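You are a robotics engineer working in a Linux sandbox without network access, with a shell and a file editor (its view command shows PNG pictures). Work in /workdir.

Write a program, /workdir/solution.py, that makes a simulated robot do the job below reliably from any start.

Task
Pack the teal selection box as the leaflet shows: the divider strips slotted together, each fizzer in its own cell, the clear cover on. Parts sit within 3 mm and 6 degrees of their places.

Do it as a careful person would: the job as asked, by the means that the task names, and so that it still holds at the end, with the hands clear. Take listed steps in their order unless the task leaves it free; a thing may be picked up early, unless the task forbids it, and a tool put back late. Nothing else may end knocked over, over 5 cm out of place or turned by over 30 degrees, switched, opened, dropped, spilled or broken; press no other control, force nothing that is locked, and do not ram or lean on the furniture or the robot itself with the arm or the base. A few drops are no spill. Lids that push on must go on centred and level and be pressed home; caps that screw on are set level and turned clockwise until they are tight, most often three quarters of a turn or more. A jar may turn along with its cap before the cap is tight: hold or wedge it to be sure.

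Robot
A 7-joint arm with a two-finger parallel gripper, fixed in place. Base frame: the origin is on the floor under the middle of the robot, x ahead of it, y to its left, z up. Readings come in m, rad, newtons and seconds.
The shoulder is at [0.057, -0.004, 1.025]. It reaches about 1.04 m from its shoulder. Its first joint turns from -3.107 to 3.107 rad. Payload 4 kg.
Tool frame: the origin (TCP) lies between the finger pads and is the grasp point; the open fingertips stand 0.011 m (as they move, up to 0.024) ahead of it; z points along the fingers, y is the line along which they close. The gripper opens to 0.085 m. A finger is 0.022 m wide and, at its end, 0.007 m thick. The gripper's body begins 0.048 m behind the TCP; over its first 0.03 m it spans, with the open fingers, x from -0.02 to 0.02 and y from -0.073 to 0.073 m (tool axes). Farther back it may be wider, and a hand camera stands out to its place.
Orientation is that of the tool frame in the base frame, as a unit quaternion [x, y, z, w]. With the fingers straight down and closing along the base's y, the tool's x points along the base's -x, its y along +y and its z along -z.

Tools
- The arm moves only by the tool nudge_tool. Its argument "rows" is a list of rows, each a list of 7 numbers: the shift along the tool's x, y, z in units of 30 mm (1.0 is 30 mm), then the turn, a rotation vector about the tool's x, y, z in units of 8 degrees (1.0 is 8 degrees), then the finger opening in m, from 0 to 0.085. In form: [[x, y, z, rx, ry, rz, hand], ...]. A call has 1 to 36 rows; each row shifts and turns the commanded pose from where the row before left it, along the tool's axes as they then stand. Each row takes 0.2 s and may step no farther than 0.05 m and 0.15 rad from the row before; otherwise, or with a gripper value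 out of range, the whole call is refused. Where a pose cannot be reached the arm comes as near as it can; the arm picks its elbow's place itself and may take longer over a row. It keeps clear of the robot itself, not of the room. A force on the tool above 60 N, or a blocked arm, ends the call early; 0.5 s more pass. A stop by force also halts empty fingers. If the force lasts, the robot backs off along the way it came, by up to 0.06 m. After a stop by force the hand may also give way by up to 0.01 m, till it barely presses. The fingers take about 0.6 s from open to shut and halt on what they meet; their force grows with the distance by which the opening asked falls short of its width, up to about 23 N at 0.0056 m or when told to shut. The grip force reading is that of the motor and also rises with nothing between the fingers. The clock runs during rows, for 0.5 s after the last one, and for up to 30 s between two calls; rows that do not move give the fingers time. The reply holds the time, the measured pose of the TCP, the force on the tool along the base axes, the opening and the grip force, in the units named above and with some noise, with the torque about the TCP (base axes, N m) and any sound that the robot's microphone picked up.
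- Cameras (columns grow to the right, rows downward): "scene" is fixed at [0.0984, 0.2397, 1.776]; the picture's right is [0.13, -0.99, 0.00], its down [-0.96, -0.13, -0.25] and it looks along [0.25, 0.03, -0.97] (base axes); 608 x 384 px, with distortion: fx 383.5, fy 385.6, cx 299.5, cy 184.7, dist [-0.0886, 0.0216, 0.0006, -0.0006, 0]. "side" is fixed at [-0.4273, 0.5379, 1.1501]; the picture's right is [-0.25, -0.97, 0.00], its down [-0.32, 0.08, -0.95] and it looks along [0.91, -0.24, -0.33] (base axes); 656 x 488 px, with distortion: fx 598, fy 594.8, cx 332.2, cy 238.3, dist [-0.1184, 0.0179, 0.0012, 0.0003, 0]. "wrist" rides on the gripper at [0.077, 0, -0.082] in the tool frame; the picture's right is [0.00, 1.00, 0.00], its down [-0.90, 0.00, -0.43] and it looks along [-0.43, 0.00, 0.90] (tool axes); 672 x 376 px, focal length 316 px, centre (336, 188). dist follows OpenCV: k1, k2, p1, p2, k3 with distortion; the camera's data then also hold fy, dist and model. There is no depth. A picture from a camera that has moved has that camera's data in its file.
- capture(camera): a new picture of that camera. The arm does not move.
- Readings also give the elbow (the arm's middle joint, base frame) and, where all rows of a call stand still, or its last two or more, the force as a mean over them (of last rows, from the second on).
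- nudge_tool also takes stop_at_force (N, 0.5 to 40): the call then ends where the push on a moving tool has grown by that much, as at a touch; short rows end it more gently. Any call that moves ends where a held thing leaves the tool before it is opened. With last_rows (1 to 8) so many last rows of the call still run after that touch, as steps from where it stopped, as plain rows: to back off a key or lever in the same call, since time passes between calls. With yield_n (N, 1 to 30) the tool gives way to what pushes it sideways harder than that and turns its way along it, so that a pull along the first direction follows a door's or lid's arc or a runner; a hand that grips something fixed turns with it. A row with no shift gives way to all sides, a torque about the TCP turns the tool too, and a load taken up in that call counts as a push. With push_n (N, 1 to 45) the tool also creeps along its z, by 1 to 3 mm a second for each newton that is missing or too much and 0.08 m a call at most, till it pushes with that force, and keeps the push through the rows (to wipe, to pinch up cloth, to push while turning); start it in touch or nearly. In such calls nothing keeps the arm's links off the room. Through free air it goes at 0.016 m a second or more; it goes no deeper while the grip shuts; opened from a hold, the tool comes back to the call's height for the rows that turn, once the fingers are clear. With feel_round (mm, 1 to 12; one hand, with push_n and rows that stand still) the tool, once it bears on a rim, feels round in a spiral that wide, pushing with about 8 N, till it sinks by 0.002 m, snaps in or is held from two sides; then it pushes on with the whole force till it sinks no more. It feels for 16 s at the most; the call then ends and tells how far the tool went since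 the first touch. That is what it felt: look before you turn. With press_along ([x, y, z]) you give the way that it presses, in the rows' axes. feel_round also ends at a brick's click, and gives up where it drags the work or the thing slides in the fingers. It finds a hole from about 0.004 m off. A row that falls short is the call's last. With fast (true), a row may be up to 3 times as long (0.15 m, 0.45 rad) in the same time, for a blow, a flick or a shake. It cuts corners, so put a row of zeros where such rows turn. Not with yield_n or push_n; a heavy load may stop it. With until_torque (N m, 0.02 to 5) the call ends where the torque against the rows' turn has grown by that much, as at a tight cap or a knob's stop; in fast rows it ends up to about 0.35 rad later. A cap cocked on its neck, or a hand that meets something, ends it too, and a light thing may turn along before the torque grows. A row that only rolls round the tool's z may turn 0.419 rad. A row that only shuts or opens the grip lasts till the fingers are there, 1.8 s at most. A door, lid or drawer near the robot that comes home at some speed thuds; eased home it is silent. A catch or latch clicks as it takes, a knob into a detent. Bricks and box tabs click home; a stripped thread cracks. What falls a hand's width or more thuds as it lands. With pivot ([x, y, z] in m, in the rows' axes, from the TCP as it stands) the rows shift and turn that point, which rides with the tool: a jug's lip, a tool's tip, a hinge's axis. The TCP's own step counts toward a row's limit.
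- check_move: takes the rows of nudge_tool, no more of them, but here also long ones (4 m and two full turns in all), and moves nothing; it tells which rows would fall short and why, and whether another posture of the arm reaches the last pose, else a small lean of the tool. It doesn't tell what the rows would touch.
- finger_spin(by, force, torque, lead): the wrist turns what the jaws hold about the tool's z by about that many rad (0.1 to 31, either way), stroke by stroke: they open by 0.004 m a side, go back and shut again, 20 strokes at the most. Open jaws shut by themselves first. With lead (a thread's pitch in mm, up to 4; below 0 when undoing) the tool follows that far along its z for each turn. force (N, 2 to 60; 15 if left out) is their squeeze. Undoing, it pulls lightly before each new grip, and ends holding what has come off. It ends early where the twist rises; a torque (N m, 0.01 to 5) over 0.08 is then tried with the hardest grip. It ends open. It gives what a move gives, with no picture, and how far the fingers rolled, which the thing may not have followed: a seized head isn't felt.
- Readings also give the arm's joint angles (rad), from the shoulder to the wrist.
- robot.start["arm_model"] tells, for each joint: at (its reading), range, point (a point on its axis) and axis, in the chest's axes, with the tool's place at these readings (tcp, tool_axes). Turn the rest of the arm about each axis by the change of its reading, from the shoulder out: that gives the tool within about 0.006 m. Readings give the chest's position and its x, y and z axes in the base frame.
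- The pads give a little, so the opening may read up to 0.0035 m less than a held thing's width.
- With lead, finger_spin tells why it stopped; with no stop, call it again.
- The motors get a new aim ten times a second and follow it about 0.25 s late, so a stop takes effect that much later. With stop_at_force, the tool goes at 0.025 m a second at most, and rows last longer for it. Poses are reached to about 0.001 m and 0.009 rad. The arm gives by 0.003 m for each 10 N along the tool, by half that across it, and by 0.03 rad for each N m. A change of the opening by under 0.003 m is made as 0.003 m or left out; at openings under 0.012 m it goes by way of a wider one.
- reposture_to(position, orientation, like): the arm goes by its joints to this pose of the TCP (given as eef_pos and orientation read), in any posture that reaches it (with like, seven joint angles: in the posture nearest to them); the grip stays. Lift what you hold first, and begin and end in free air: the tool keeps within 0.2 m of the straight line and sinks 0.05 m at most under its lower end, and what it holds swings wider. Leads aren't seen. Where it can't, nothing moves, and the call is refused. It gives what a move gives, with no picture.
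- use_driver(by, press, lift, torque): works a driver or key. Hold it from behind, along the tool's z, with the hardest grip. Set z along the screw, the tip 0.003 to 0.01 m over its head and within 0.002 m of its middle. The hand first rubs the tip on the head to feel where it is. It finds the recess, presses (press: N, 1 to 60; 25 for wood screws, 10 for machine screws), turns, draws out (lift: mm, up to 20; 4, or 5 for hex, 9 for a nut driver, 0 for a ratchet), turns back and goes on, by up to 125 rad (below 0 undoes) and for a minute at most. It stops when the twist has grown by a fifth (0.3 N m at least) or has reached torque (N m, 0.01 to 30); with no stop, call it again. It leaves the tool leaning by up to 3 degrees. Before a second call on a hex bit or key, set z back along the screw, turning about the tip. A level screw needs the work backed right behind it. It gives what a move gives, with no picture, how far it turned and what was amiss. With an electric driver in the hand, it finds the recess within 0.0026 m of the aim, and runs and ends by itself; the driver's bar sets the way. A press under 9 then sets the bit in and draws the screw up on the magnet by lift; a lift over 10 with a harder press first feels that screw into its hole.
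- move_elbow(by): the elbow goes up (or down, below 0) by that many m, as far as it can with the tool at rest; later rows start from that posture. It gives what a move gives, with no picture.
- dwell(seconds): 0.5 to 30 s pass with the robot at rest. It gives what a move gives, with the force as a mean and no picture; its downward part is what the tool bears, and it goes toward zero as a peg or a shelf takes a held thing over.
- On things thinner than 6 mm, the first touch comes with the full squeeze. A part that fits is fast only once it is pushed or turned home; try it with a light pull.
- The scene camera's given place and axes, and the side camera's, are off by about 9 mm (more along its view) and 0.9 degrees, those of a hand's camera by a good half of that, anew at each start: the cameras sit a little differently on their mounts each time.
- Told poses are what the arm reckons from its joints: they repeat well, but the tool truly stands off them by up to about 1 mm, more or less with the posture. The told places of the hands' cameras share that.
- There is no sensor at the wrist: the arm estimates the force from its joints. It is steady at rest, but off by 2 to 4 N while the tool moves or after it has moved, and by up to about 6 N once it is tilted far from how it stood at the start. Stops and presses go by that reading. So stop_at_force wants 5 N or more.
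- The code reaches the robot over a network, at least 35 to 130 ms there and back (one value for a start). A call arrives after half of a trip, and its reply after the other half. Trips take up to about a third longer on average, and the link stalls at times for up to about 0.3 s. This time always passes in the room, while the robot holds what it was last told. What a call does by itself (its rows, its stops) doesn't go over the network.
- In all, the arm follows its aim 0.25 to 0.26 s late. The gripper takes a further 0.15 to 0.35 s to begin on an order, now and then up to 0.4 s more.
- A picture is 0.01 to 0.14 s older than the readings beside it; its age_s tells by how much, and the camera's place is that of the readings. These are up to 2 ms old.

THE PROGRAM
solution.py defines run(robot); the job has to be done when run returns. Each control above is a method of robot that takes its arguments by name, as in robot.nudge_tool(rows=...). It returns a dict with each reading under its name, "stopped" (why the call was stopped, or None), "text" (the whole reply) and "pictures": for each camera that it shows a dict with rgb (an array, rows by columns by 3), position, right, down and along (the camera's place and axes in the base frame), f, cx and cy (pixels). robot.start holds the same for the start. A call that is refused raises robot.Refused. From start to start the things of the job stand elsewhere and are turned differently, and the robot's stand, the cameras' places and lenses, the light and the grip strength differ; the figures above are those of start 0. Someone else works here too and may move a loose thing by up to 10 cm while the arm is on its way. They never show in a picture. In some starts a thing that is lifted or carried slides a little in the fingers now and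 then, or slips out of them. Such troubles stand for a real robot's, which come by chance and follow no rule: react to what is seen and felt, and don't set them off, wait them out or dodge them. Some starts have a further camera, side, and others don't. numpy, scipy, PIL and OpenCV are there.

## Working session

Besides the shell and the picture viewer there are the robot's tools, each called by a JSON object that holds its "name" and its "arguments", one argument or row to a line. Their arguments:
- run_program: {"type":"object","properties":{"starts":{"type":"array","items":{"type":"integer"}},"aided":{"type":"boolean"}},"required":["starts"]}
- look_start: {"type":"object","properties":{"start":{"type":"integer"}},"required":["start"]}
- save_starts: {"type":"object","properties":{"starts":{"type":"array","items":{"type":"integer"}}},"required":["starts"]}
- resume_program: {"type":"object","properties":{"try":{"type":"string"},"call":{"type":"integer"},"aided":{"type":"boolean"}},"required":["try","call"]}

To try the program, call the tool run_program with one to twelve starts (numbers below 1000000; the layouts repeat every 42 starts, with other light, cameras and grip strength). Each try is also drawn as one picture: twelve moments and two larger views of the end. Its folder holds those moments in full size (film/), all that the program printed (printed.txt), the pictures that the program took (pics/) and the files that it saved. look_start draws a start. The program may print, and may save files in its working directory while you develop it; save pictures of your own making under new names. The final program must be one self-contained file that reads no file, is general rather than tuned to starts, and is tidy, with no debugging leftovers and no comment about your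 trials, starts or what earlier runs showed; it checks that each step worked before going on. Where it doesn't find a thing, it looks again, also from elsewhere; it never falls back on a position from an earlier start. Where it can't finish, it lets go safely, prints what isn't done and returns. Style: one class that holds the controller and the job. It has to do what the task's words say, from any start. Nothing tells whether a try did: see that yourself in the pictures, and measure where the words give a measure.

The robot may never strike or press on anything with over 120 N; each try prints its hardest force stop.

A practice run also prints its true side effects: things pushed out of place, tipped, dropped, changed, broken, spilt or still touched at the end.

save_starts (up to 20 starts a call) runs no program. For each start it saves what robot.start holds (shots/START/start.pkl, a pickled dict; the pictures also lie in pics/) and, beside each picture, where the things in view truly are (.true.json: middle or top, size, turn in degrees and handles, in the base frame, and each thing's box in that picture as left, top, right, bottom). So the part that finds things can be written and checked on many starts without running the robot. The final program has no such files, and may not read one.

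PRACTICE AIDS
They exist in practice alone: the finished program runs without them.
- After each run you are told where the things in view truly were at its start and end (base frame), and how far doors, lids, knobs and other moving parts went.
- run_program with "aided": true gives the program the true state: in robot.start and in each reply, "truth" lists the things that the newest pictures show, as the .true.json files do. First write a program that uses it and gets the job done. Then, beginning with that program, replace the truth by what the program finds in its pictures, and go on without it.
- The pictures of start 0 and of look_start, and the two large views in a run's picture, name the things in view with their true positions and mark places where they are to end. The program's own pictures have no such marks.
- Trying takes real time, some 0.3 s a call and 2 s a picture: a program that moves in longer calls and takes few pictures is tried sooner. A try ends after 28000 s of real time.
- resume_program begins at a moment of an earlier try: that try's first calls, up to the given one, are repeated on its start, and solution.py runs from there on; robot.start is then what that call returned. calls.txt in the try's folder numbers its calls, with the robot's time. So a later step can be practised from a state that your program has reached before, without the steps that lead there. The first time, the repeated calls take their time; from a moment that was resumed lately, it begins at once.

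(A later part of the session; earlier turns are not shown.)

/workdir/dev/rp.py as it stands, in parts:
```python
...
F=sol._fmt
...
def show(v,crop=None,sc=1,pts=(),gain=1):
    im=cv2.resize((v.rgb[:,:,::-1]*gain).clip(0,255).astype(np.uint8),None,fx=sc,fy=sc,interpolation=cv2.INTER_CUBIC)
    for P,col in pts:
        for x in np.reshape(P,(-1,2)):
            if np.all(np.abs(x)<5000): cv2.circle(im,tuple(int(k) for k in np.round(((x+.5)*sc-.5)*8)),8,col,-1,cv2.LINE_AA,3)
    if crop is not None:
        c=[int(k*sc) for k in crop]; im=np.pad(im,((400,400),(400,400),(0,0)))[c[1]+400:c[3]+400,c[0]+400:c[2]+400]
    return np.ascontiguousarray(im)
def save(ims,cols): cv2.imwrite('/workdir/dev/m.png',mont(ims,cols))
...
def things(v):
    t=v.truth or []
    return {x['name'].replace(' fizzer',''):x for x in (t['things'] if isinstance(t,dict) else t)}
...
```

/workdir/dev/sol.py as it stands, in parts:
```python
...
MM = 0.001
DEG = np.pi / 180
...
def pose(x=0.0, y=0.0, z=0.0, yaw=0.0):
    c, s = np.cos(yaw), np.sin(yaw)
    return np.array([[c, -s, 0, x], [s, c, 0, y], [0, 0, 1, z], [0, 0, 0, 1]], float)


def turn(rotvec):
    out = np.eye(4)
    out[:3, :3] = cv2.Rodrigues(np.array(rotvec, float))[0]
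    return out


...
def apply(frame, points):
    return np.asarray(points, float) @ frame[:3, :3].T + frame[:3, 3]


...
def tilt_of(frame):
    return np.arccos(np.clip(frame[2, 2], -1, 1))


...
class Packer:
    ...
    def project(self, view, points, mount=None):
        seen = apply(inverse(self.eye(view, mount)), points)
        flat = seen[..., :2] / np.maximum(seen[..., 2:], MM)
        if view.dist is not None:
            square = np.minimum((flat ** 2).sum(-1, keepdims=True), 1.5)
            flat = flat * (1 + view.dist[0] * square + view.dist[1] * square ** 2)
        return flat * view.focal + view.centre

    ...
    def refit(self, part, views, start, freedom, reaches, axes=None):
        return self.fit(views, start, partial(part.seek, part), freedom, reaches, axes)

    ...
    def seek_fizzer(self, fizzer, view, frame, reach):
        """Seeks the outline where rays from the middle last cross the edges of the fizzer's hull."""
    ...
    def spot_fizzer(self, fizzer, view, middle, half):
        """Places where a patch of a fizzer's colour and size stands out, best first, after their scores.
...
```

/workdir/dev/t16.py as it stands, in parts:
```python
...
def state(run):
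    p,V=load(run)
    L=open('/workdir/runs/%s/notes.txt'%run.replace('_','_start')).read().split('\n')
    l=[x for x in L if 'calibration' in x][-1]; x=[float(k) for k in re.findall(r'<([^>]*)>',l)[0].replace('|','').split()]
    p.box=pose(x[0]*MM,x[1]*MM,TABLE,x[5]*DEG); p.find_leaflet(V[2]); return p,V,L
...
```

```bash
cd /workdir; cat src/h_cover.py src/z_run.py; cat dev/hooks.py dev/build.sh dev/rp.py dev/v.py dev/t16.py dev/places.py; ls runs/025_start1006/pics | tail -30
```

```text
    # ------------------------------------------------------------------ the cover

    def ribbon_cue(self, rgb):
        tint = chroma(rgb) - self.white
        return rgb @ (0.3, -1.3, 1), ramp(tint[..., 0], 0.25, 0.45) * ramp(tint[..., 1], 0.06, 0.16)

    def seek_cover(self, cover, view, frame, reach):
        """Seeks the ribbon, and the faint haze that the clear walls lay over what is behind them."""
        eye = apply(inverse(frame), self.eye(view)[:3, 3])
        lines = [((x * RIBBON, y * 0.016, COVER_HEIGHT), (x * RIBBON, y * (COVER[1] - 0.003), COVER_HEIGHT), (x, 0, 0), 14)
                 for x, y in grid((1, -1), (1, -1))]
        ends = box_sides((RIBBON + 0.002, COVER[1] + 0.0008), 0, COVER_HEIGHT, eye, (1,))
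        found = [self.edges(view, frame, outline, cue, reach) for outline, cue in
                 ((segments(lines), self.ribbon_cue), (ends, self.ribbon_cue), (box_sides(COVER, 0, COVER_HEIGHT, eye), haze_cue))]
        return [np.concatenate(column) for column in zip(*found)]

    def spot_cover(self, view, middle, half, height):
        rgb, free, places = self.plan_view(view, middle, half, height + COVER_HEIGHT + 0.004, 0.002)
        patches = [(0, 0, RIBBON, 0.055, 0.6), (0, 0, 0.02, 0.008, 0.4)]
        patches += [(x, y, 0.006, 0.016, -0.25) for x, y in grid((0.017, -0.017), (0.04, -0.04))]
        score, frame = self.match(self.ribbon_cue(rgb)[1] * free, places, patches, np.arange(0, 180, 3) * DEG)
        return score, shifted(frame, -UP * (COVER_HEIGHT + 0.004))

    def find_cover(self):
        self.opening = WIDE
        points = [self.box[:3, 3] + across * self.leaflet[:3, 0] for across in (0.3, 0.15, 0.42, 0, -0.25)]
        for point in points if self.cover.frame is None else [self.cover.frame[:3, 3]] + points:
            view, = self.view_round(point, 0.36, [(0, 0.3)])
            score, frame = self.spot_cover(view, point, 0.3, BOARD)
            self.note("cover spot", score, frame)
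            if score < 0.45:
                continue
            point = frame[:3, 3] + UP * COVER_HEIGHT
            views = self.view_round(point, 0.22, [(0, 0.35), (-80, 0.1), (80, 0.1)])
            fits = [self.refit(self.cover, views, self.spot_cover(views[0], point, 0.1, height)[1],
                               (0.005, 0.005, 0.005, 0.05, 0.05, 0.05), (16, 10, 6, 4, 3)) for height in (BOARD, 0.02, 0.036)]
            frame, share = max(fits, key=lambda fit: fit[1])
            self.note("T:cover", self.cover, frame, share)
            if share > 0.5:
                self.cover.frame = frame
                return
        raise RuntimeError("the cover was not found")

    def pick_cover(self):
        """Takes the cover by its bow, leaning enough for the camera to see its near end."""
        cover = self.cover
        grasps = [spin @ pinch(0, COVER_HEIGHT + 0.003, lean, BOW) for spin in cover.turns for lean in np.arange(15, 46, 5) * DEG]
        grasp = min(grasps, key=lambda grasp: self.strain(cover.frame @ grasp) + self.best_place(cover, inverse(grasp))[0]
                    + 2 * np.arccos(-grasp[2, 2]))
        self.opening = BOW + 0.016
        self.travel(cover.frame @ grasp @ pose(z=-0.05))
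        frame, share = self.refit(cover, [self.look()], cover.frame, (0.002, 0.002, 0, 0, 0, 0.02), (6, 4, 3))
        self.note("T:before grasp", cover, frame, share, inverse(cover.frame) @ frame)
        if share < 0.45:
            return False
        cover.frame = frame
        return self.take(cover, frame @ grasp, BOW)

    def seat_cover(self):
        for swing in (0.0008, 0.0016, 0.0025):
            seat = self.bring((0.065, 0.032))
            if seat is None:
                return
            self.move(shifted(seat, UP * 0.024))
            if self.ease_in(seat, swing, 12) < 0.003 or not self.holding():
                break
        self.release(BOW + 0.016)

    def check_cover(self):
        seat = self.box @ self.cover.place
        views = self.view_round(seat[:3, 3] + UP * COVER_HEIGHT, 0.22, [(-60, 0), (60, 0)])
        frame, share = self.refit(self.cover, views, self.box @ self.cover.place,
                                  (0.003, 0.003, 0.003, 0.03, 0.03, 0.02), (8, 5, 4, 3))
        self.note("check", share)
        if share < 0.5:
            return False
        self.cover.frame = frame
        length, angle = self.misplacement(self.cover)
        return length < 0.0028 and angle < 1.5 * DEG

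    def put_cover_on(self):
        """Seats the cover. One that has come down askew is put back, so that the fizzers can be checked again."""
        home = None
        for _ in range(6):
            self.find_cover()
            fallen = self.over_box(self.cover.frame[:3, 3]) and home is not None
            if not fallen:
                home = self.cover.frame
            if not self.pick_cover():
                continue
            if fallen:
                self.put_down(min((home @ spin @ inverse(self.held) for spin in self.cover.turns), key=self.strain), BOW + 0.016)
                if not self.over_box(self.cover.frame[:3, 3]):
                    self.fill_cells()
                continue
            self.seat_cover()
            self.cover.packed = self.check_cover()
            if self.cover.packed:
                return
        raise RuntimeError("the cover could not be seated")

    # ------------------------------------------------------------------ the job

    def let_go(self):
        """Puts whatever is still held back where it was taken, and takes the hand away."""
        if self.holding():
            self.travel(shifted(self.part.frame @ inverse(self.held), UP * 0.025))
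            self.move(shifted(self.tool, -UP * 0.03), step=0.004, stop_at_force=7)
            self.release(self.reading["grip_width"] + 0.012)
        self.move(shifted(self.tool, UP * max(TABLE + 0.22 - self.tool[2, 3], 0)))

    def run(self):
        try:
            self.take_stock()
            self.fit_dividers()
            self.fill_cells()
            self.put_cover_on()
            print("The box is packed.")
        except (RuntimeError, self.robot.Refused) as trouble:
            left = [part.name for part in (*self.strips, *self.fizzers, self.cover) if not part.packed]
            print(f"Stopped because {trouble}. Not in place: {', '.join(left)}.")
        self.let_go()


def run(robot):
    Packer(robot).run()


# ---- development hooks
import pickle as _pk, time as _tm
def _fmt(a):
    if isinstance(a, np.ndarray) and a.shape == (4, 4):
        return "<%.1f %.1f %.1f | %.2f %.2f %.2f>" % (*(a[:3, 3] * 1e3), *(rotvec(a) / DEG))
    if isinstance(a, (np.ndarray, list, tuple)):
        return "[" + " ".join(_fmt(x) for x in a) + "]"
    if isinstance(a, (float, np.floating)):
        return "%.4f" % a if 0 < abs(a) < 0.1 else "%.2f" % a
    return str(a)
class _Rec:
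    def __init__(s, robot):
        s._r = robot; s.start = robot.start; s.Refused = robot.Refused; s.log = []; s.n = 0; s.pics = 0
    def __getattr__(s, name):
        def call(**kw):
            out = getattr(s._r, name)(**kw); s.n += 1
            keep = dict(out); keep["pictures"] = {c: {k: v for k, v in p.items() if k != "rgb"} for c, p in out["pictures"].items()}
            s.pics += bool(keep["pictures"])
            s.log.append((name, kw, keep))
            if out.get("stopped"): _note(None, "STOP", out["stopped"])
            if "sound" in out["text"] or "hear" in out["text"]: _note(None, "SOUND", [l for l in out["text"].split("\n") if "sound" in l or "hear" in l])
            return out
        return call
_LOG = []; _REC = [None]
def _note(self, *a):
    r = _REC[0]
    if isinstance(a[0], str) and a[0].startswith("T:"):
        part, frame = a[1], a[2]; a = (a[0][2:], part.name) + a[2:]
        key = {"middle": "short", "left": "short", "right": "short"}.get(part.name.split()[0], part.name.split()[0])
        tr = next((o["truth"] for n, k, o in r.log[::-1] if n == "capture" and o.get("truth")), None) if r else None
        tr = [t for t in (tr["things"] if isinstance(tr, dict) else tr or []) if key in t["name"] and "board" not in t["name"]]
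        if tr:
            lo, hi = part.points.min(0), part.points.max(0) + (UP * 0.0178 if key == "cover" else 0)
            c = apply(frame, (lo + hi) / 2); t = min(tr, key=lambda t: np.linalg.norm(t["centre"] - c))
            a += ("| true-est", np.round((t["centre"] - c) * 1e3, 1), "yaw %.1f" % (wrap(t["yaw"] * DEG - yaw_of(frame), 2 * np.pi / len(part.turns)) / DEG), "tilt %s/%.1f" % (t["tilt"], tilt_of(frame) / DEG))
    _LOG.append("%d/%d " % (r.n, r.pics) + " ".join(_fmt(x) for x in a) if r else " ".join(_fmt(x) for x in a))
    if not r: print(_LOG[-1])
Packer.note = _note
def run(robot):
    rec = _REC[0] = _Rec(robot); t0 = _tm.time(); p = Packer(rec)
    try:
        _main(p)
    finally:
        open("notes.txt", "w").write("\n".join(_LOG) + "\n")
        _pk.dump(dict(log=rec.log, mount=p.mount, start={k: v for k, v in robot.start.items() if k != "pictures"}), open("log.pkl", "wb"))
        print("real %.0f s, cpu %.0f s, %d pictures" % (_tm.time() - t0, _tm.process_time(), rec.pics))
def _main(p):
    p.run()
#!/bin/bash
cd /workdir; cat src/*.py dev/hooks.py $1 > solution.py; cat src/*.py dev/hooks.py > dev/sol.py; python3 -c "import ast;ast.parse(open('solution.py').read())"
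import sys,pickle,glob,json,time; sys.path.insert(0,'/workdir/dev')
import sol
from sol import *
from mont import mont
from types import SimpleNamespace as NS
np.set_printoptions(precision=3,suppress=True,linewidth=200)
F=sol._fmt
def load(run):
    """a Packer with the run's mount, and the run's views (index = picture count in the notes)"""
    d=glob.glob('/workdir/runs/%s_*'%run if '_' not in run else '/workdir/runs/'+run.replace('_','_start'))[0]; L=pickle.load(open(d+'/log.pkl','rb'))
    fs=[f for f in sorted(glob.glob(d+'/pics/*.png')) if '/000_' not in f]
    p=Packer(NS(start=L['start'])); p.mount=L['mount']; V=[None]; rd=L['start']
    for name,kw,out in L['log']:
        if 'eef_pos' in out: rd=out
        for c,pic in out['pictures'].items():
            pic=dict(pic); pic['rgb']=cv2.imread(fs[len(V)-1])[:,:,::-1]
            v=p.view_of(pic); v.truth=out.get('truth'); v.reading=rd; v.file=fs[len(V)-1]
            if c=='wrist':
                v.tool=v.told@inverse(CAMERA); v.opening=rd['grip_width']; p.mask_fingers(v)
            V.append(v)
    p.L=L
    return p,V
def show(v,crop=None,sc=1,pts=(),gain=1):
    im=cv2.resize((v.rgb[:,:,::-1]*gain).clip(0,255).astype(np.uint8),None,fx=sc,fy=sc,interpolation=cv2.INTER_CUBIC)
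    for P,col in pts:
        for x in np.reshape(P,(-1,2)):
            if np.all(np.abs(x)<5000): cv2.circle(im,tuple(int(k) for k in np.round(((x+.5)*sc-.5)*8)),8,col,-1,cv2.LINE_AA,3)
    if crop is not None:
        c=[int(k*sc) for k in crop]; im=np.pad(im,((400,400),(400,400),(0,0)))[c[1]+400:c[3]+400,c[0]+400:c[2]+400]
    return np.ascontiguousarray(im)
def save(ims,cols): cv2.imwrite('/workdir/dev/m.png',mont(ims,cols))
def load7():
    L=pickle.load(open('/workdir/runs/007_start0/log.pkl','rb'))
    p=Packer(NS(start=pickle.load(open('/workdir/shots/0/start.pkl','rb')))); p.mount=np.load('/workdir/dev/q0.npy')[:6]; V=[]
    for e in L:
        v=p.view_of(e['pic']); v.tool=v.told@inverse(CAMERA); v.opening=e['read']['grip_width']; v.truth=e['truth']; v.tag=e['tag']; p.mask_fingers(v); V.append(v)
    return p,V
def tags(run):
    d='/workdir/runs/'+run.replace('_','_start'); out={}
    for l in open(d+'/notes.txt'):
        w=l.split()
        if len(w)>2 and w[1]=='TAG': out.setdefault(w[2],[]).append(int(w[0].split('/')[1]))
    return out
def recal(p,views,box):
    p.mount=np.zeros(6)
    frames=[p.fit([v],box,p.seek_box,(0.01,0.01,0.005,0,0,0.05),(20,10,5))[0] for v in views]
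    for reach in (5,4,3,3):
        found=[p.seek_box(v,f,reach) for v,f in zip(views,frames)]
        def errors(q):
            frame=pose(q[6],q[7],TABLE,q[8])
            return np.concatenate([((p.project(v,apply(frame,pt),q[:6])-px)*n).sum(1)[ok&seen] for v,(pt,px,n,ok,seen) in zip(views,found)])
        q=least_squares(errors,np.r_[p.mount,box[:2,3],yaw_of(box)],x_scale=0.01,loss="soft_l1",f_scale=0.5).x
        p.mount,box=q[:6],pose(q[6],q[7],TABLE,q[8]); frames=[box]*len(views)
    p.box=box
def things(v):
    t=v.truth or []
    return {x['name'].replace(' fizzer',''):x for x in (t['things'] if isinstance(t,dict) else t)}
def data(run):
    import os
    p,V=load(run); G=tags(run); d='/workdir/runs/'+run.replace('_','_start')
    l=[l for l in open(d+'/notes.txt') if ' stock ' in l][0].replace('<',' ').replace('>',' ').replace('|',' ').split()
    x=[float(k) for k in l[2:]]; p.leaflet=pose(x[6]*MM,x[7]*MM,TABLE,x[11]*DEG); p.box=pose(x[0]*MM,x[1]*MM,TABLE,x[5]*DEG)
    if run.startswith('011'):
        if os.path.exists(d+'/cal.pkl'): p.mount,p.box=pickle.load(open(d+'/cal.pkl','rb'))
        else: recal(p,V[3:G['survey'][0]],p.box); pickle.dump((p.mount,p.box),open(d+'/cal.pkl','wb'))
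    return p,V,G
RUNS=['011_%d'%s for s in (8,9,22,25,10,4)]
"""v.py run i j k... : show the run's pictures by their count in the notes"""
from rp import *
p,V=load(sys.argv[1]); ims=[]
for i in sys.argv[2:]:
    im=show(V[int(i)]); cv2.putText(im,i,(5,20),0,.7,(0,255,255),2); ims.append(im[:376,:672] if im.shape[0]>=376 and im.shape[1]>=672 else cv2.resize(im,(672,376)))
save(ims,2)
from rp import *
import re
def state(run):
    p,V=load(run)
    L=open('/workdir/runs/%s/notes.txt'%run.replace('_','_start')).read().split('\n')
    l=[x for x in L if 'calibration' in x][-1]; x=[float(k) for k in re.findall(r'<([^>]*)>',l)[0].replace('|','').split()]
    p.box=pose(x[0]*MM,x[1]*MM,TABLE,x[5]*DEG); p.find_leaflet(V[2]); return p,V,L
if __name__=='__main__':
  ims=[]
  for run,name,idx in (('014_67','square',(79,80,81)),('014_67','square',(84,85,86)),('012_25','square',(107,108,109)),('014_43','egg',(64,65,66))):
    p,V,L=state(run); z=[f for f in p.fizzers if f.shape==name][0]; W=[V[i] for i in idx]; tr=things(W[0])[name]; c=np.array(tr['centre'])
    fr,sh=p.measure_fizzer(z,W,c+UP*.005)
    print('   share %.2f'%sh,(fr[:3,3]-c)/MM,'tilt %.1f'%(tilt_of(fr)/DEG),tr['tilt'])
    for v in W:
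        x=p.project(v,fr[:3,3]).astype(int); pts,px,n,ok,seen=p.seek_fizzer(z,v,fr,3)
        ims.append(show(v,(x[0]-56,x[1]-56,x[0]+56,x[1]+56),3,[(p.project(v,apply(fr,pts))[seen],(255,255,0)),(px[ok&seen],(0,255,0))],1.3)[:330,:330])
  save(ims,3)
import sys,glob,re,numpy as np
rows={}
for d in sorted(sum([glob.glob('/workdir/runs/%s_*'%a) for a in sys.argv[1:]],[])):
    held=None; g=None
    for l in open(d+'/notes.txt'):
        m=[[float(x) for x in k.replace('|','').split()] for k in re.findall(r'<([^>]*)>',l)]
        t=re.search(r'true-est \[([^\]]*)\] yaw (\S+) tilt (\S+)',l)
        w=l.split()
        if w[1]=='gripped': g=(w[2],w[w.index('|')+4:][:3],float(t.group(2)) if t else np.nan,m[0][3:5]); held=None; placed=False
        if w[1]=='held' and 'fizzer' in l and held is None: held=(m[1],float(t.group(2)) if t else np.nan,t.group(3) if t else '')
        if w[1]=='placed': placed=m[0]
        if w[1]=='misplacement' and 'fizzer' in l and g and placed:
            e=m[1]; rows.setdefault(g[0],[]).append('%s w%s pickyaw %.1f | inhand yaw %s | drop %.1f | off %5.1f %5.1f yaw %5.1f'%(d.split('start')[1],g[1][0][2:],g[2],'%4.1f tilt %s'%(held[0][5]+held[1],held[2].split('/')[0]) if held else ' slide',-placed[2],e[0],e[1],e[5])); g=None
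for k,v in rows.items():
    print(k); print('\n'.join('   '+x for x in v))
190_wrist.json
190_wrist.png
194_wrist.json
194_wrist.png
196_wrist.json
196_wrist.png
198_wrist.json
198_wrist.png
201_wrist.json
201_wrist.png
204_wrist.json
204_wrist.png
206_wrist.json
206_wrist.png
208_wrist.json
208_wrist.png
213_wrist.json
213_wrist.png
215_wrist.json
215_wrist.png
217_wrist.json
217_wrist.png
220_wrist.json
220_wrist.png
222_wrist.json
222_wrist.png
225_wrist.json
225_wrist.png
227_wrist.json
227_wrist.png
```

```bash
cd /workdir/dev; cat > t30.py <<'E'
from t16 import *
p,V,L=state('025_1006')
for i in (44,49): print(i, things(V[i]).get('heart'))
ims=[]
for i in (42,43,44,47,48,49):
    v=V[i]; c=np.array(things(V[44])['heart']['centre']); x=p.project(v,c).astype(int)
    ims.append(show(v,(x[0]-70,x[1]-70,x[0]+70,x[1]+70),3)[:420,:420])
save(ims,3)
E
python3 t30.py; tail -22 ../runs/025_start1006/notes.txt | cut -c1-220
```

```text
44 {'name': 'heart fizzer', 'centre': [0.473, 0.429, 0.756], 'size': [0.037, 0.033, 0.032], 'yaw': -106.0, 'tilt': 180, 'foot_top_z': [0.74, 0.772]}
49 {'name': 'heart fizzer', 'centre': [0.473, 0.429, 0.756], 'size': [0.037, 0.033, 0.032], 'yaw': -106.0, 'tilt': 180, 'foot_top_z': [0.74, 0.772]}
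135/40 at grasp <0.4 0.2 -0.5 | 0.04 0.11 0.02>
136/40 gripped heart fizzer <390.7 505.9 763.3 | 0.00 0.00 -42.44> 0.0333 0.0331 36.70 <-0.4 -0.0 28.3 | 179.96 -0.03 0.17> | true-est [-0.70 -1.90 -0.30] yaw 0.4 tilt 0/0.0
138/40 STOP stopped in row 8: the held thing left the tool; the commanded pose is now the measured one
138/40 short <-0.0 -0.1 0.3 | -0.26 -0.05 -0.02> [0.85 0.98 0.34 1.00 -0.29 1.21 -1.07]
139/40 LOST heart fizzer <541.4 417.2 836.2 | 173.75 -46.58 0.18>
141/41 box 1.00 <0.0 0.7 -0.0 | 0.00 -0.00 -0.08>
141/41 check heart fizzer 0.0550
150/44 fits [[22 0.56 0.57] [19 0.56 0.57] [160 0.62 0.53] [12 0.47 0.50] [16 0.45 0.48] [16 0.49 0.47] [171 0.51 0.46]]
150/44 fizzer heart fizzer <470.2 430.9 767.0 | -19.37 -14.43 74.44> 0.56 | true-est [2.80 -1.90 -11.00] yaw 178.6 tilt 180/22.5
153/45 leads []
155/46 leads [[0.73 [0.47 0.43 0.76]]]
162/49 fits [[21 0.61 0.58] [17 0.56 0.53] [22 0.53 0.52] [21 0.53 0.52] [156 0.59 0.50] [156 0.58 0.50] [160 0.55 0.47]]
162/49 fizzer heart fizzer <470.3 430.9 758.0 | 19.21 11.21 72.40> 0.61 | true-est [2.70 -1.90 -1.90] yaw -178.8 tilt 180/20.8
164/50 leads [[0.31 [0.43 0.46 0.76]] [0.27 [0.46 0.43 0.76]]]
171/53 fits [[103 0.47 0.47] [103 0.46 0.46] [30 0.45 0.45] [18 0.46 0.45] [78 0.46 0.44] [78 0.45 0.43] [22 0.39 0.39]]
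171/53 fizzer heart fizzer <464.4 430.5 762.3 | -27.27 -109.74 -68.41> 0.47 | true-est [8.60 -1.50 -6.30] yaw 64.8 tilt 180/102.9
179/56 fits [[23 0.53 0.51] [16 0.48 0.50] [22 0.52 0.50] [156 0.58 0.50] [156 0.58 0.49] [25 0.41 0.41] [17 0.42 0.39]]
179/56 fizzer heart fizzer <470.1 430.4 766.1 | -18.75 -15.37 74.89> 0.53 | true-est [2.90 -1.40 -10.10] yaw 178.0 tilt 180/22.5
181/57 leads []
183/58 leads [[0.43 [0.82 0.16 0.76]] [0.42 [0.78 0.14 0.76]] [0.28 [0.48 0.42 0.76]]]
190/61 fits [[90 0.24 0.24] [90 0.22 0.22] [0 0.24 0.21] [0 0.24 0.21] [0 0.24 0.21] [90 0.24 0.18] [90 0.24 0.18]]
190/61 fizzer heart fizzer <777.9 140.1 766.0 | -87.27 31.68 -42.58> 0.24 | true-est [-304.90 288.90 -10.10] yaw -58.8 tilt 180/90.0
```

View /workdir/dev/m.png

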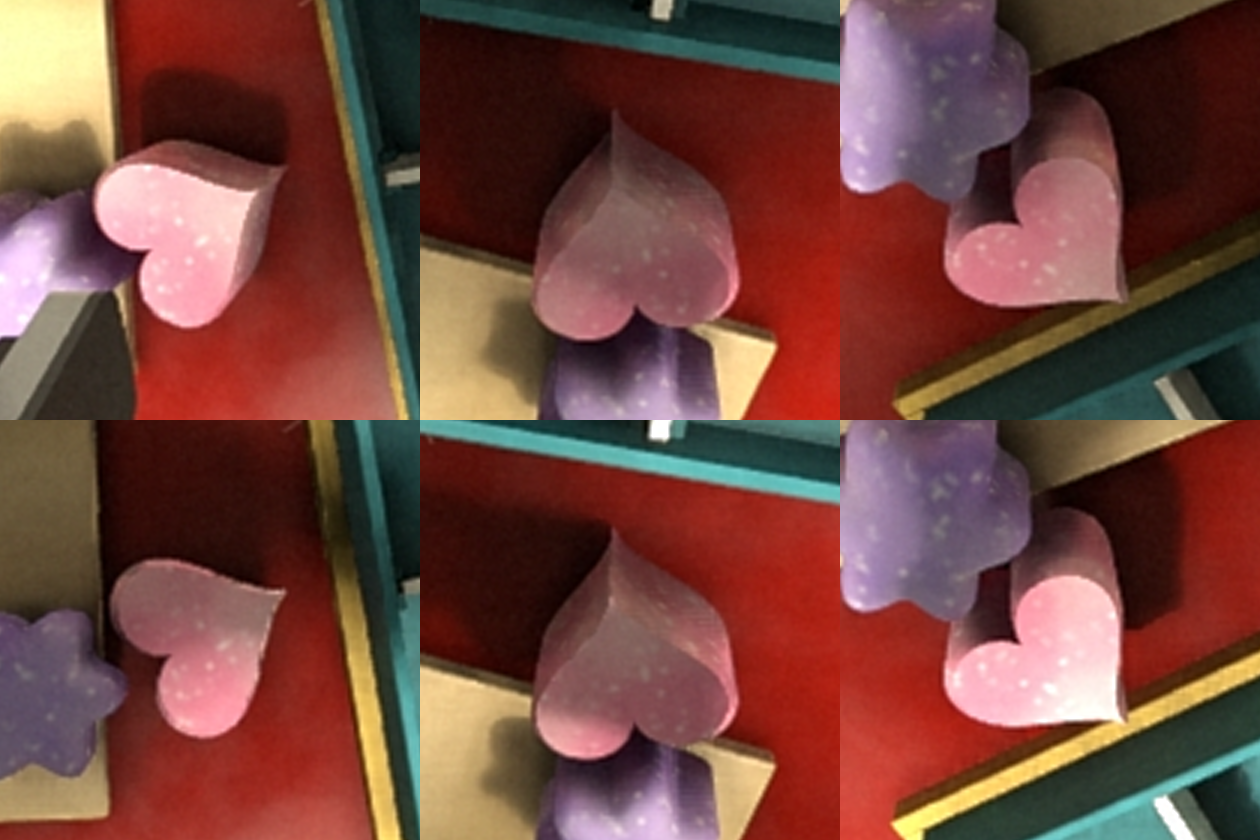

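```bash
cd /workdir/dev; cat > t30.py <<'E'
from t16 import *
p,V,L=state('025_1006')
z=p.fizzers[0]; ims=[]
print(p.white)
for idx in ((42,43,44),(47,48,49)):
    W=[V[i] for i in idx]; tr=things(W[0])['heart']; c=np.array(tr['centre'])
    best=[]
    for yaw in range(0,360,30):
        g=pose(*c,yaw*DEG)@turn([np.pi,0,0])
        f,s=p.refit(z,W,g,(0.004,0.004,0.004,0.1,0.1,0.2),(11,7,5))
        f2,s2=p.refit(z,W,g,(0.004,0.004,0.001,0,0,0.2),(11,7,5,4))
        print(yaw,'%.2f'%s,F(f),'%.0f'%(tilt_of(f)/DEG),' flat %.2f'%s2,(f2[:3,3]-c)/MM); best.append((s2,f2))
    s,fr=max(best,key=lambda b:b[0])
    for v in W:
        x=p.project(v,fr[:3,3]).astype(int); pts,px,n,ok,seen=p.seek_fizzer(z,v,fr,5)
        ims.append(show(v,(x[0]-56,x[1]-56,x[0]+56,x[1]+56),4,[(p.project(v,apply(fr,pts))[seen],(255,255,0)),(px[ok&seen],(0,255,0))],1.)[:440,:440])
    for v in W: print([(round(a,2),b) for a,b in p.spot_fizzer(z,v,c,.06)])
save(ims,3)
E
python3 t30.py
```

```text
[ 0.    -0.067]
0 0.50 <474.8 428.6 756.0 | -179.18 16.82 -0.07> 180  flat 0.51 [ 1.808 -0.647 -0.14 ]
30 0.35 <471.4 433.0 757.6 | 177.03 31.73 0.55> 180  flat 0.34 [-1.969  4.096  1.201]
60 0.21 <473.3 431.5 760.5 | 157.76 75.66 -2.57> 175  flat 0.18 [1.044 0.993 1.905]
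90 0.18 <472.3 429.1 756.4 | 120.31 127.18 11.11> 171  flat 0.16 [-0.309  0.1   -0.444]
120 0.42 <469.6 427.3 758.2 | 83.97 154.46 -0.88> 176  flat 0.43 [-3.845 -0.762  1.151]
150 0.39 <475.4 430.0 756.4 | -33.38 -175.88 -2.82> 178  flat 0.40 [2.626 1.299 0.319]
180 0.38 <471.1 429.3 758.0 | 22.78 171.27 0.12> 173  flat 0.33 [-2.464 -0.295  0.784]
210 0.40 <473.0 426.2 753.9 | 77.27 -152.73 -6.26> 170  flat 0.45 [-0.423 -1.486  0.503]
240 0.88 <473.5 429.8 755.7 | 107.63 -143.70 -2.70> 178  flat 0.85 [ 0.613  0.765 -0.111]
270 0.88 <473.5 429.8 755.7 | 107.82 -143.53 -2.70> 178  flat 0.86 [ 0.621  0.775 -0.104]
300 0.29 <470.5 431.0 758.2 | 136.37 -104.64 1.71> 172  flat 0.26 [-2.812  3.514  1.005]
330 0.50 <474.7 427.6 755.1 | 177.79 -23.43 -1.68> 179  flat 0.51 [ 1.753 -1.037 -0.366]
[(np.float64(0.69), array([0.465, 0.429, 0.764]))]
[(np.float64(0.53), array([0.461, 0.435, 0.764]))]
[(np.float64(0.62), array([0.469, 0.427, 0.764]))]
0 0.51 <474.5 428.6 756.0 | -178.61 17.75 -0.85> 179  flat 0.55 [ 1.514 -0.909 -0.447]
30 0.29 <469.9 431.8 756.4 | 166.67 28.56 -4.04> 169  flat 0.32 [-2.977  4.119  0.593]
60 0.20 <473.4 429.1 759.8 | 150.53 77.84 -0.56> 169  flat 0.21 [0.663 0.739 1.672]
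90 0.20 <473.3 429.1 756.6 | 125.95 125.92 8.29> 174  flat 0.19 [ 0.19  -0.546  1.31 ]
120 0.38 <469.0 427.8 756.9 | 85.88 156.27 1.17> 178  flat 0.39 [-4.161 -0.989  0.53 ]
150 0.42 <475.4 430.5 756.2 | -30.40 -176.99 0.90> 179  flat 0.44 [2.842 1.992 0.149]
180 0.37 <471.1 428.9 756.5 | 19.53 173.88 5.28> 174  flat 0.39 [-2.575 -0.597  0.478]
210 0.27 <471.9 425.5 756.4 | 65.91 -160.45 4.72> 173  flat 0.19 [-0.825 -3.163  0.444]
240 0.92 <473.4 429.9 755.7 | 108.32 -143.57 -0.43> 180  flat 0.91 [ 0.397  0.874 -0.217]
270 0.91 <473.4 429.9 755.7 | 108.45 -143.50 -0.47> 180  flat 0.91 [ 0.397  0.878 -0.219]
300 0.19 <471.9 429.9 759.7 | 144.32 -95.06 4.63> 172  flat 0.17 [-0.969 -1.062  1.424]
330 0.50 <474.5 427.5 755.2 | 178.13 -24.18 -1.06> 179  flat 0.52 [ 1.638 -1.428 -0.672]
[(np.float64(0.46), array([0.465, 0.431, 0.764]))]
[(np.float64(0.53), array([0.463, 0.435, 0.764]))]
[(np.float64(0.68), array([0.467, 0.431, 0.764]))]
```

View /workdir/dev/m.png

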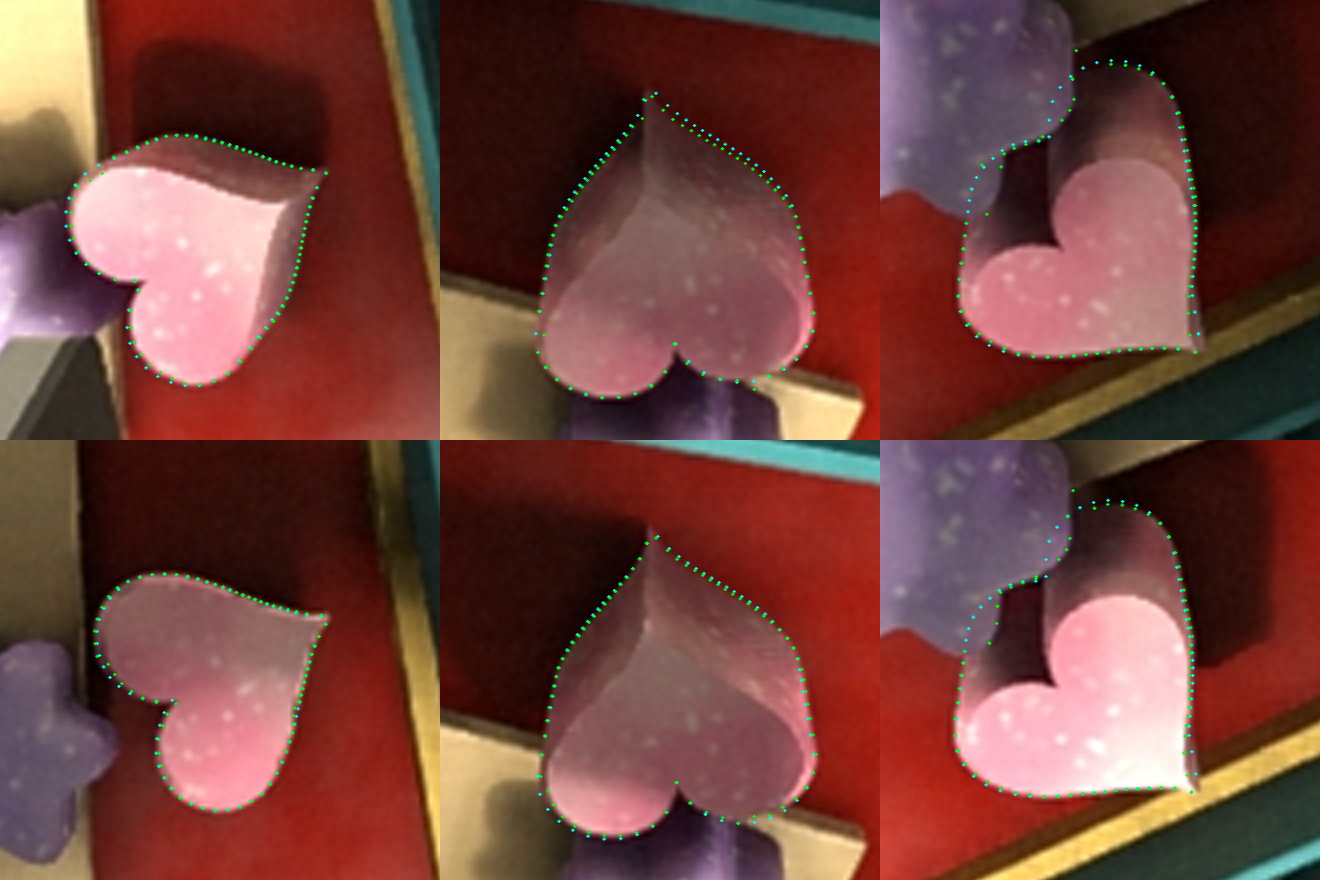

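```bash
cd /workdir/dev; cat t17.py; cat ed.py; cat lost.py; nproc
```

```text
from t16 import *
sol.Packer.note=lambda *a:None
def mask(p,v,m):
    for s in p.strips: p.blank(v,apply(p.box@s.place,s.points[1::2]),m)
    for a,b in (((-1,-1),(1,-1)),((1,-1),(1,1)),((1,1),(-1,1)),((-1,1),(-1,-1))):
        if m>10: pass
cases=[]
for d in sorted(glob.glob('/workdir/runs/01[234]_*')):
    run=d.split('/')[-1].replace('start','')
    try: p,V,L=state(run)
    except Exception as e: continue
    for l in L:
        w=l.split()
        if len(w)>3 and w[1]=='fizzer':
            i=int(w[0].split('/')[1]); T=things(V[i]); name=w[2]
            if name not in T or 'selection box' not in T or 'leads' in l: continue
            b=T['selection box']; box=pose(*b['centre'][:2],TABLE,b['yaw']*DEG); c=np.array(T[name]['centre'])
            if np.all(np.abs(apply(inverse(box),c)[:2])<TRAY) and all(v.tool is not None and np.linalg.norm(p.eye(v)[:3,3]-c)<.25 for v in V[i-2:i+1]): cases.append((run,name,i,box))
print(len(cases))
for run,name,i,box in cases:
    out=[]
    for m in (0,2,3):
        p,V,L=state(run); z=[f for f in p.fizzers if f.shape==name][0]; W=V[i-2:i+1]; tr=things(W[-1])[name]; c=np.array(tr['centre'])
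        p.box=box; p.watch_box(W[0])
        if m:
            for v in W: mask(p,v,m)
        fr,sh=p.measure_fizzer(z,W,c+UP*.005)
        out.append('%.2f %s tilt %3.0f'%(sh,np.round((fr[:3,3]-c)/MM,0),tilt_of(fr)/DEG))
    print(run,name,i,tr['tilt'],'|',' | '.join(out))
def sub(fn,pairs):
    fn='/workdir/src/'+fn; s=open(fn).read()
    for p in pairs:
        if len(p)==2:
            assert s.count(p[0])==1,(fn,p[0],s.count(p[0])); s=s.replace(*p)
        else:
            a=s.index(p[0]); b=len(s) if p[1] is None else s.index(p[1],a); s=s[:a]+p[2]+s[b:]
    open(fn,'w').write(s)
import sys,glob,pickle,numpy as np
np.set_printoptions(precision=0,suppress=True)
for d in sorted(sum([glob.glob('/workdir/runs/%s_*'%a) for a in sys.argv[1:]],[])):
    try: L=pickle.load(open(d+'/log.pkl','rb'))['log']
    except Exception: continue
    notes=[l for l in open(d+'/notes.txt')]
    for l in notes:
        if ' LOST ' in l:
            n=int(l.split('/')[0]); g=[x for x in notes if ' gripped ' in x and int(x.split('/')[0])<n][-1]; k=int(g.split('/')[0])
            print(d[-12:],l.split('<')[0])
            o0=L[k-1][2]
            for name,kw,o in L[k:n]:
                if 'eef_pos' in o and n-k<8: print('      ',name,len(kw.get('rows',[])),'t %.1f'%(o['time_s']-o0['time_s']),(np.array(o['eef_pos'])-o0['eef_pos'])*1e3,'w %.1f'%(o['grip_width']*1e3),(o['stopped'] or '')[:20])
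            nm=l.split()[2]; nm={'middle':'short','left':'short','right':'short'}.get(nm,nm)
            for name,kw,o in L[n:]:
                t=o.get('truth') if name=='capture' else None
                t=[x for x in (t['things'] if isinstance(t,dict) else t or []) if nm in x['name'] and 'board' not in x['name']]
                if t:
                    x=min(t,key=lambda x:np.linalg.norm(np.array(x['centre'])-L[n-1][2]['eef_pos']))
                    if np.linalg.norm(np.array(x['centre'])-L[n-1][2]['eef_pos'])<.2: print('       lies at',(np.array(x['centre'])-o0['eef_pos']*np.array([1,1,0]))*1e3,'tilt',x['tilt']); break
2
```

```bash
cd /workdir; cat src/f_strip.py; cat dev/x_tmp.py
```

```text
    # ------------------------------------------------------------------ seeing the strips

    def paleness(self, rgb):
        return ramp(np.linalg.norm(chroma(rgb) - self.white, axis=-1), 0.24, 0.04) * ramp(rgb.min(-1), 25, 50)

    def seek_whole_strip(self, strip, view, frame, reach):
        outline = block_outline(strip.points[[0, -1]], apply(inverse(frame), self.eye(view)[:3, 3]))
        return self.edges(view, frame, outline, lambda rgb: (contrast(self.balanced(rgb)), self.paleness(rgb)), reach, 0.5)

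    def seek_strip(self, strip, view, frame, reach):
        """Seeks the whole outline of a held or fallen strip, and the top edge of one that stands."""
        half, side = strip.length / 2, STRIP_THICK / 2
        if strip is self.part:
            outline = box_sides((half, side), -STRIP_HEIGHT, 0, apply(inverse(frame), self.eye(view)[:3, 3]))
            return self.edges(view, frame, outline, lambda rgb: (contrast(self.balanced(rgb)), white_cue(rgb)[1]), reach)
        if frame[2, 2] < 0.7:
            return self.seek_whole_strip(strip, view, frame, reach)
        stops = [-half, half]
        if strip.length == LONG:
            stops = np.sort(np.r_[stops, grid(PITCH[0] * np.arange(-1, 2), [-0.0026, 0.0026]).sum(1)])
        lines = []
        for a, b in np.reshape(stops, (-1, 2)):
            lines += [((a + 0.003, s * side, 0), (b - 0.003, s * side, 0), (0, s, 0), int((b - a) / 0.004)) for s in (1, -1)]
            lines += [((x, -side / 3, 0), (x, side / 3, 0), (s, 0, 0), 4) for x, s in ((a, -1), (b, 1))]
        return self.edges(view, frame, segments(lines), white_cue, reach)

    def find_rack(self):
        """Finds the strips on their board, by the pattern of their top edges."""
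        patches = [(strip.rack[0], strip.rack[1] + aside, strip.length / 2, 0.0015, weight / 4)
                   for strip in self.strips for aside, weight in ((0, 1), (0.008, -0.24), (-0.008, -0.24))]
        for across in (0.3, 0.2, 0.4, -0.3):
            point = self.box[:3, 3] + across * self.leaflet[:3, 0] - 0.04 * self.leaflet[:3, 1]
            view, = self.view_round(point, 0.36, [(0, 0.3)])
            self.blank(view, apply(self.box, corners([(*-TRAY, 0), (*TRAY, RIM)])), 3)
            rgb, free, places = self.plan_view(view, point, 0.25, BOARD + STRIP_HEIGHT, 0.0012)
            low = np.log(rgb.min(-1) + 20)
            ridge = ramp(low - cv2.morphologyEx(low, cv2.MORPH_OPEN, np.ones((6, 6))), 0.05, 0.35) * free
            score, self.rack = self.match(ridge, places, patches, yaw_of(self.leaflet) + np.arange(-24, 25, 1.5) * DEG)
            self.note("rack", score, self.rack)
            if score > 0.4:
                for strip in self.strips:
                    strip.frame = self.rack @ pose(*strip.rack)
                score, frame = self.spot_cover(view, point, 0.3, BOARD)
                self.note("T:cover spot", self.cover, frame, score)
                self.cover.frame = frame if score > 0.45 else None
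                return
        raise RuntimeError("the divider strips were not found")

    def spot_strip(self, strip, view, middle):
        """The best score and pose of a pale bar of a strip's length."""
        fits, half = [], strip.length / 2
        for height in (0.012, 0.035):
            rgb, free, places = self.plan_view(view, middle, 0.22, height, 0.002)
            scores = self.paleness(rgb) ** 2 * free
            for width in (0.002, 0.005, 0.01):
                patches = [(0, 0, half, width, 1)] + [(0, s * (width + 0.005), half, 0.003, -0.4) for s in (1, -1)]
                patches += [(s * (half + 0.012), 0, 0.008, width, -0.1) for s in (1, -1)]
                fits.append(self.match(scores, places, patches, np.arange(0, 180, 2) * DEG))
        return max(fits, key=lambda fit: fit[0])

    def measure_strip(self, strip, views, spot, eye):
        """The best of all poses along the ray to a spot, with the slots on the side where they show, and its share."""
        ray = (spot[:3, 3] - eye) / (spot[2, 3] - eye[2])
        guesses = [shifted(spot, ray * (TABLE + height - spot[2, 3])) @ turn([0, pitch, 0]) @ pose(z=STRIP_HEIGHT / 2) @ rolled(roll)
                   for height, pitch, roll in grid((0.008, 0.02, 0.032, 0.044), (-0.2, 0, 0.2), np.arange(4) * 45 * DEG)]
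        fit = partial(self.fit, views, seek=partial(self.seek_whole_strip, strip), freedom=(0.01, 0.01, 0.01, 0.2, 0.1, 0.05))
        fits = sorted((fit(guess, reaches=(18, 12, 8)) for guess in guesses), key=lambda fit: -fit[1])
        frame, share = max((fit(frame, reaches=(12, 8, 5, 3, 3)) for frame, _ in fits[:8]), key=lambda fit: fit[1])
        slots = grid(PITCH[0] * np.arange(-1, 2), [0], [-0.005]) if strip.length == LONG else np.array([(0, 0, 0.005 - STRIP_HEIGHT)])
        across_slots = slots[:, None] + np.outer((-0.006, 0, 0.006), (1, 0, 0))

        def slots_shown(frame):
            colours = np.array([sample(view.rgb, self.project(view, apply(frame, across_slots))) for view in views])
            return np.linalg.norm(np.diff(colours, axis=2), axis=3).min(2).mean() + 4 * frame[2, 2]

        self.note("slots", slots_shown(frame), slots_shown(frame @ rolled(np.pi)))
        return max(frame, frame @ rolled(np.pi), key=slots_shown), share

    def find_strip(self, strip):
        """Finds a strip that has been moved or has fallen, however it rests."""
        def masked(views):
            for view in views:
                for other in self.strips:
                    if other is not strip:
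                        self.blank(view, apply(self.box @ other.place if other.packed else other.frame, other.points), 3)
            return views

        self.opening = WIDE
        for frame in (strip.frame, self.rack, self.box):
            point = np.r_[frame[:2, 3], TABLE + 0.02]
            top, = self.view_round(point, 0.33, [(0, 0.3)])
            if not self.watch_box(top, frame is not strip.frame):
                self.find_box()
            masked([top])
            self.blank(top, apply(self.leaflet, grid([-1, 1], [-0.004, 0.2], [0])), 3)
            for _ in range(3):
                score, spot = self.spot_strip(strip, top, point)
                self.note("strip spot", score, spot)
                if score < 0.35:
                    break
                views = self.view_round(spot[:3, 3], 0.22, [(-110, -0.1), (0, -0.1), (110, -0.1)])
                found, share = self.measure_strip(strip, masked(views), spot, self.eye(top)[:3, 3])
                self.note("T:loose strip", strip, found, share)
                if share > 0.66:
                    strip.frame = found
                    return
                self.blank(top, apply(spot, strip.points * (1, 3, 0)), 3)
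        raise RuntimeError("the " + strip.name + " was not found")

    # ------------------------------------------------------------------ fitting the dividers

    def snags(self, tool, opening, strip):
        """How deep the fingertips would go into the table, the box, the rack or the other strips."""
        across = np.outer((1, -1), opening / 2 + np.linspace(0, 0.007, 3)).ravel()
        tips = apply(tool, grid(np.linspace(-0.011, 0.011, 8), across, [finger_reach(opening)]))
        things = [(self.box, BOX_BLOCKS), (self.rack, RACK_BLOCKS)]
        things += [(other.frame, other.points[[0, -1]] * (1, 2, 1)) for other in self.strips if other is not strip]
        things += [] if self.cover.frame is None else [(self.cover.frame, self.cover.points[[0, -1]] * (1.03, 1.05, 1))]
        return sum(max(0.0005 - gap(tips, *thing), 0) for thing in things)

    def on_rims(self, strip, roll):
        """The two like poses of a strip that bridges the half of the box that is filled last, its top rolled inward."""
        frame = turn([0, -roll, 0]) @ pose(z=STRIP_HEIGHT / 2, yaw=np.pi / 2)
        near_side = -np.sign(self.box[:2, 1] @ self.box[:2, 3])
        frame = shifted(frame, (0.062, near_side * PITCH[1] / 2, RIM - apply(frame, strip.points)[:, 2].min()))
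        return [self.box @ frame @ spin for spin in strip.turns]

    def set_on_rims(self, roll, opening):
        goal = min((frame @ inverse(self.held) for frame in self.on_rims(self.part, roll)), key=self.strain)
        self.put_down(shifted(goal, -UP * 0.001), opening)

    def reach_strip(self, strip, options, opening):
        """Brings the fingers over the best of (cost, grasp in the strip's frame), measuring the strip on the way.

        Gives that grasp, or None if the strip isn't there."""
        def total(option):
            tool = strip.frame @ option[1]
            return option[0] + self.strain(tool) + self.crowding(tool, opening, strip)

        option = min(options, key=total)
        self.note("strip grasp", total(option), option[0], option[1])
        if total(option) > HOPELESS / 2:
            raise RuntimeError("the " + strip.name + " is out of the fingers' reach")
        self.opening = opening
        for move, back, up, doubt in ((self.travel, 0.02, 0.07, 0.006), (self.move, 0, 0.026, 0.002)):
            move(strip.frame @ option[1] @ pose(x=back, z=-up))
            frame, share = self.refit(strip, [self.look()], strip.frame, (doubt, doubt, 0, 0, 0, 6 * doubt), (8, 5, 3, 3), pose())
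            self.note("T:strip", strip, frame, share, inverse(strip.frame) @ frame)
            if share < 0.5:
                return None
            strip.frame = frame
        return option[1]

    def take_standing(self, strip):
        """Takes a standing strip by its faces, and puts it in if its near end is then right under the camera.

        Otherwise it is stood on the box's rims for a better grip, or laid there if it is upside down."""
        flipped = strip.frame[2, 2] < 0
        ends = (0.07, 0.034, 0.022)
        grasps = {(end, lean, k): rolled(np.pi * flipped) @ spin @ pinch(end - strip.length / 2, -0.0125, lean, 0)
                  for end in ends for lean in np.arange(0, 31, 5) * DEG for k, spin in enumerate(strip.turns)}
        options = [(2 * lean + 8 * (end != ends[0]) + (0 if flipped else self.best_place(strip, inverse(grasp))[0]), grasp)
                   for (end, lean, _), grasp in grasps.items()]
        grasp = self.reach_strip(strip, options, NARROW)
        if grasp is None or not self.take(strip, strip.frame @ grasp, STRIP_THICK):
            return
        if flipped:
            self.set_on_rims(-135 * DEG, SCOOP)
        elif any(grasp is other for key, other in grasps.items() if key[0] == ends[0]):
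            self.insert_strip()
        else:
            self.set_on_rims(0, NARROW)

    def take_lying(self, strip):
        """Takes a lying strip by its edges and lays it across the box's rims, where a finger can get under it."""
        middle = strip.frame @ pose(z=-STRIP_HEIGHT / 2)
        level = pose(*middle[:3, 3], yaw_of(middle)) @ turn([0, -np.arcsin(middle[2, 0]), 0])
        _, across, up = apply(inverse(level) @ strip.frame, strip.points).T
        options = []
        for along, (depth, cost) in [(x, d) for x in np.arange(-0.4, 0.41, 0.05) * strip.length for d in ((-0.0003, 2), (-0.004, 0))]:
            for spin in strip.turns:
                grasp = inverse(strip.frame) @ level @ spin @ pinch(along, up.min() + depth, 0, np.ptp(across))
                after = min(self.strain(frame @ grasp) for frame in self.on_rims(strip, 90 * DEG))
                options.append((cost + after + 40 * abs(along), grasp))
        grasp = self.reach_strip(strip, options, np.ptp(across) + 0.008)
        if grasp is not None and self.take(strip, strip.frame @ grasp, np.ptp(across)):
            self.set_on_rims(90 * DEG, np.ptp(across) + 0.008)

    def scoop_up(self, strip):
        """Rolls a strip that lies on the rims into a grip by its faces, from under its top edge, and stands it there."""
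        about_foot = pose(z=-STRIP_HEIGHT) @ turn([-np.sign(strip.frame[2, 1]) * 45 * DEG, 0, 0]) @ pose(z=STRIP_HEIGHT)
        near_row = apply(inverse(strip.frame), self.on_rims(strip, 90 * DEG)[0][:3, 3])[0]
        grasp = self.reach_strip(strip, [(0, about_foot @ pose(near_row) @ spin @ pinch(0, -0.019, 0, 0)) for spin in strip.turns], SCOOP)
        if grasp is not None:
            tool, strip.frame = strip.frame @ grasp, strip.frame @ about_foot
            if self.take(strip, tool, STRIP_THICK):
                self.set_on_rims(0, NARROW)

    def move_strip(self, strip):
        """Takes a measured strip to its place, or a step nearer to standing free."""
        if abs(strip.frame[2, 1]) < 0.7:
            self.take_standing(strip)
        elif any(np.abs((strip.frame - frame) * (1, 1, 1, 20)).max() < 0.25 for frame in self.on_rims(strip, 90 * DEG)):
            self.scoop_up(strip)
        else:
            self.take_lying(strip)

    def insert_strip(self):
        for swing in (0.0008, 0.0014, 0.002):
            seat = self.bring((0.07, 0.03))
            if seat is None:
                return
            self.move(shifted(seat, UP * 0.026))
            if self.ease_in(seat, swing, 10) < 0.008 or not self.holding():
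                break
        self.release(NARROW)

    def check_strip(self, strip):
        """Measures a strip in the box from both sides; true if it is seated."""
        seat = self.box @ strip.place
        heading = min((yaw_of(seat), yaw_of(seat) + np.pi), key=lambda a: abs(wrap(a - heading_of(self.tool))))
        views = []
        for aside in (-0.06, 0.06):
            self.travel(self.aim(seat[:3, 3], 0.1 + strip.length / 2, heading, 0.25, aside))
            views.append(self.look())
            if not self.watch_box(views[-1]):
                self.find_box()
        frame, share = self.refit(strip, views, self.box @ strip.place, (0.002, 0.002, 0.003, 0, 0.03, 0.02), (6, 4, 3, 3))
        self.note("check", share)
        if share < 0.5:
            return False
        strip.frame = frame
        length, angle = self.misplacement(strip)
        return length < 0.0025 and angle * strip.length < 0.003

    def pack_strip(self, strip):
        for _ in range(12):
            self.move_strip(strip)
            strip.packed = self.misplacement(strip)[0] < 0.012 and self.check_strip(strip)
            if strip.packed:
                return
            self.find_strip(strip)
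        raise RuntimeError("the " + strip.name + " could not be seated")

    def fit_dividers(self):
        self.find_rack()
        for strip in self.strips:
            self.pack_strip(strip)

# dev only: lets one strip fall early in its carry
_rng = [None]
def _install_drop(p, which=None):
    rng = np.random.default_rng(int(abs(p.robot.start["eef_pos"][0]) * 1e4 + abs(p.robot.start["eef_pos"][1]) * 1e7))
    k, row = int(rng.integers(4)), int(rng.integers(3, 9))
    rec = p.robot; real = rec.__getattr__("nudge_tool"); state = dict(calls=0, done=False)
    def nudge(**kw):
        if p.part is p.strips[k] and not state["done"]:
            state["calls"] += 1
            if state["calls"] == 2:
                state["done"] = True
                rows = [list(r) for r in kw["rows"]][:row + 3]
                for r in rows[min(row, len(rows) - 1):]: r[6] = 0.02
                real(rows=rows)
                out = dict(real(rows=[[0] * 7] * 2)); out["stopped"] = "emulated slip"
                p.note("EMULATED", k, row)
                return out
        return real(**kw)
    rec.nudge_tool = nudge
    return k
def _main(p):
    k = _install_drop(p)
    p.take_stock(); p.find_rack()
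    try:
        for strip in p.strips[:k + 1]: p.pack_strip(strip)
        print("seated", k)
    except RuntimeError as e: print("FAILED", e)
    p.let_go()
```

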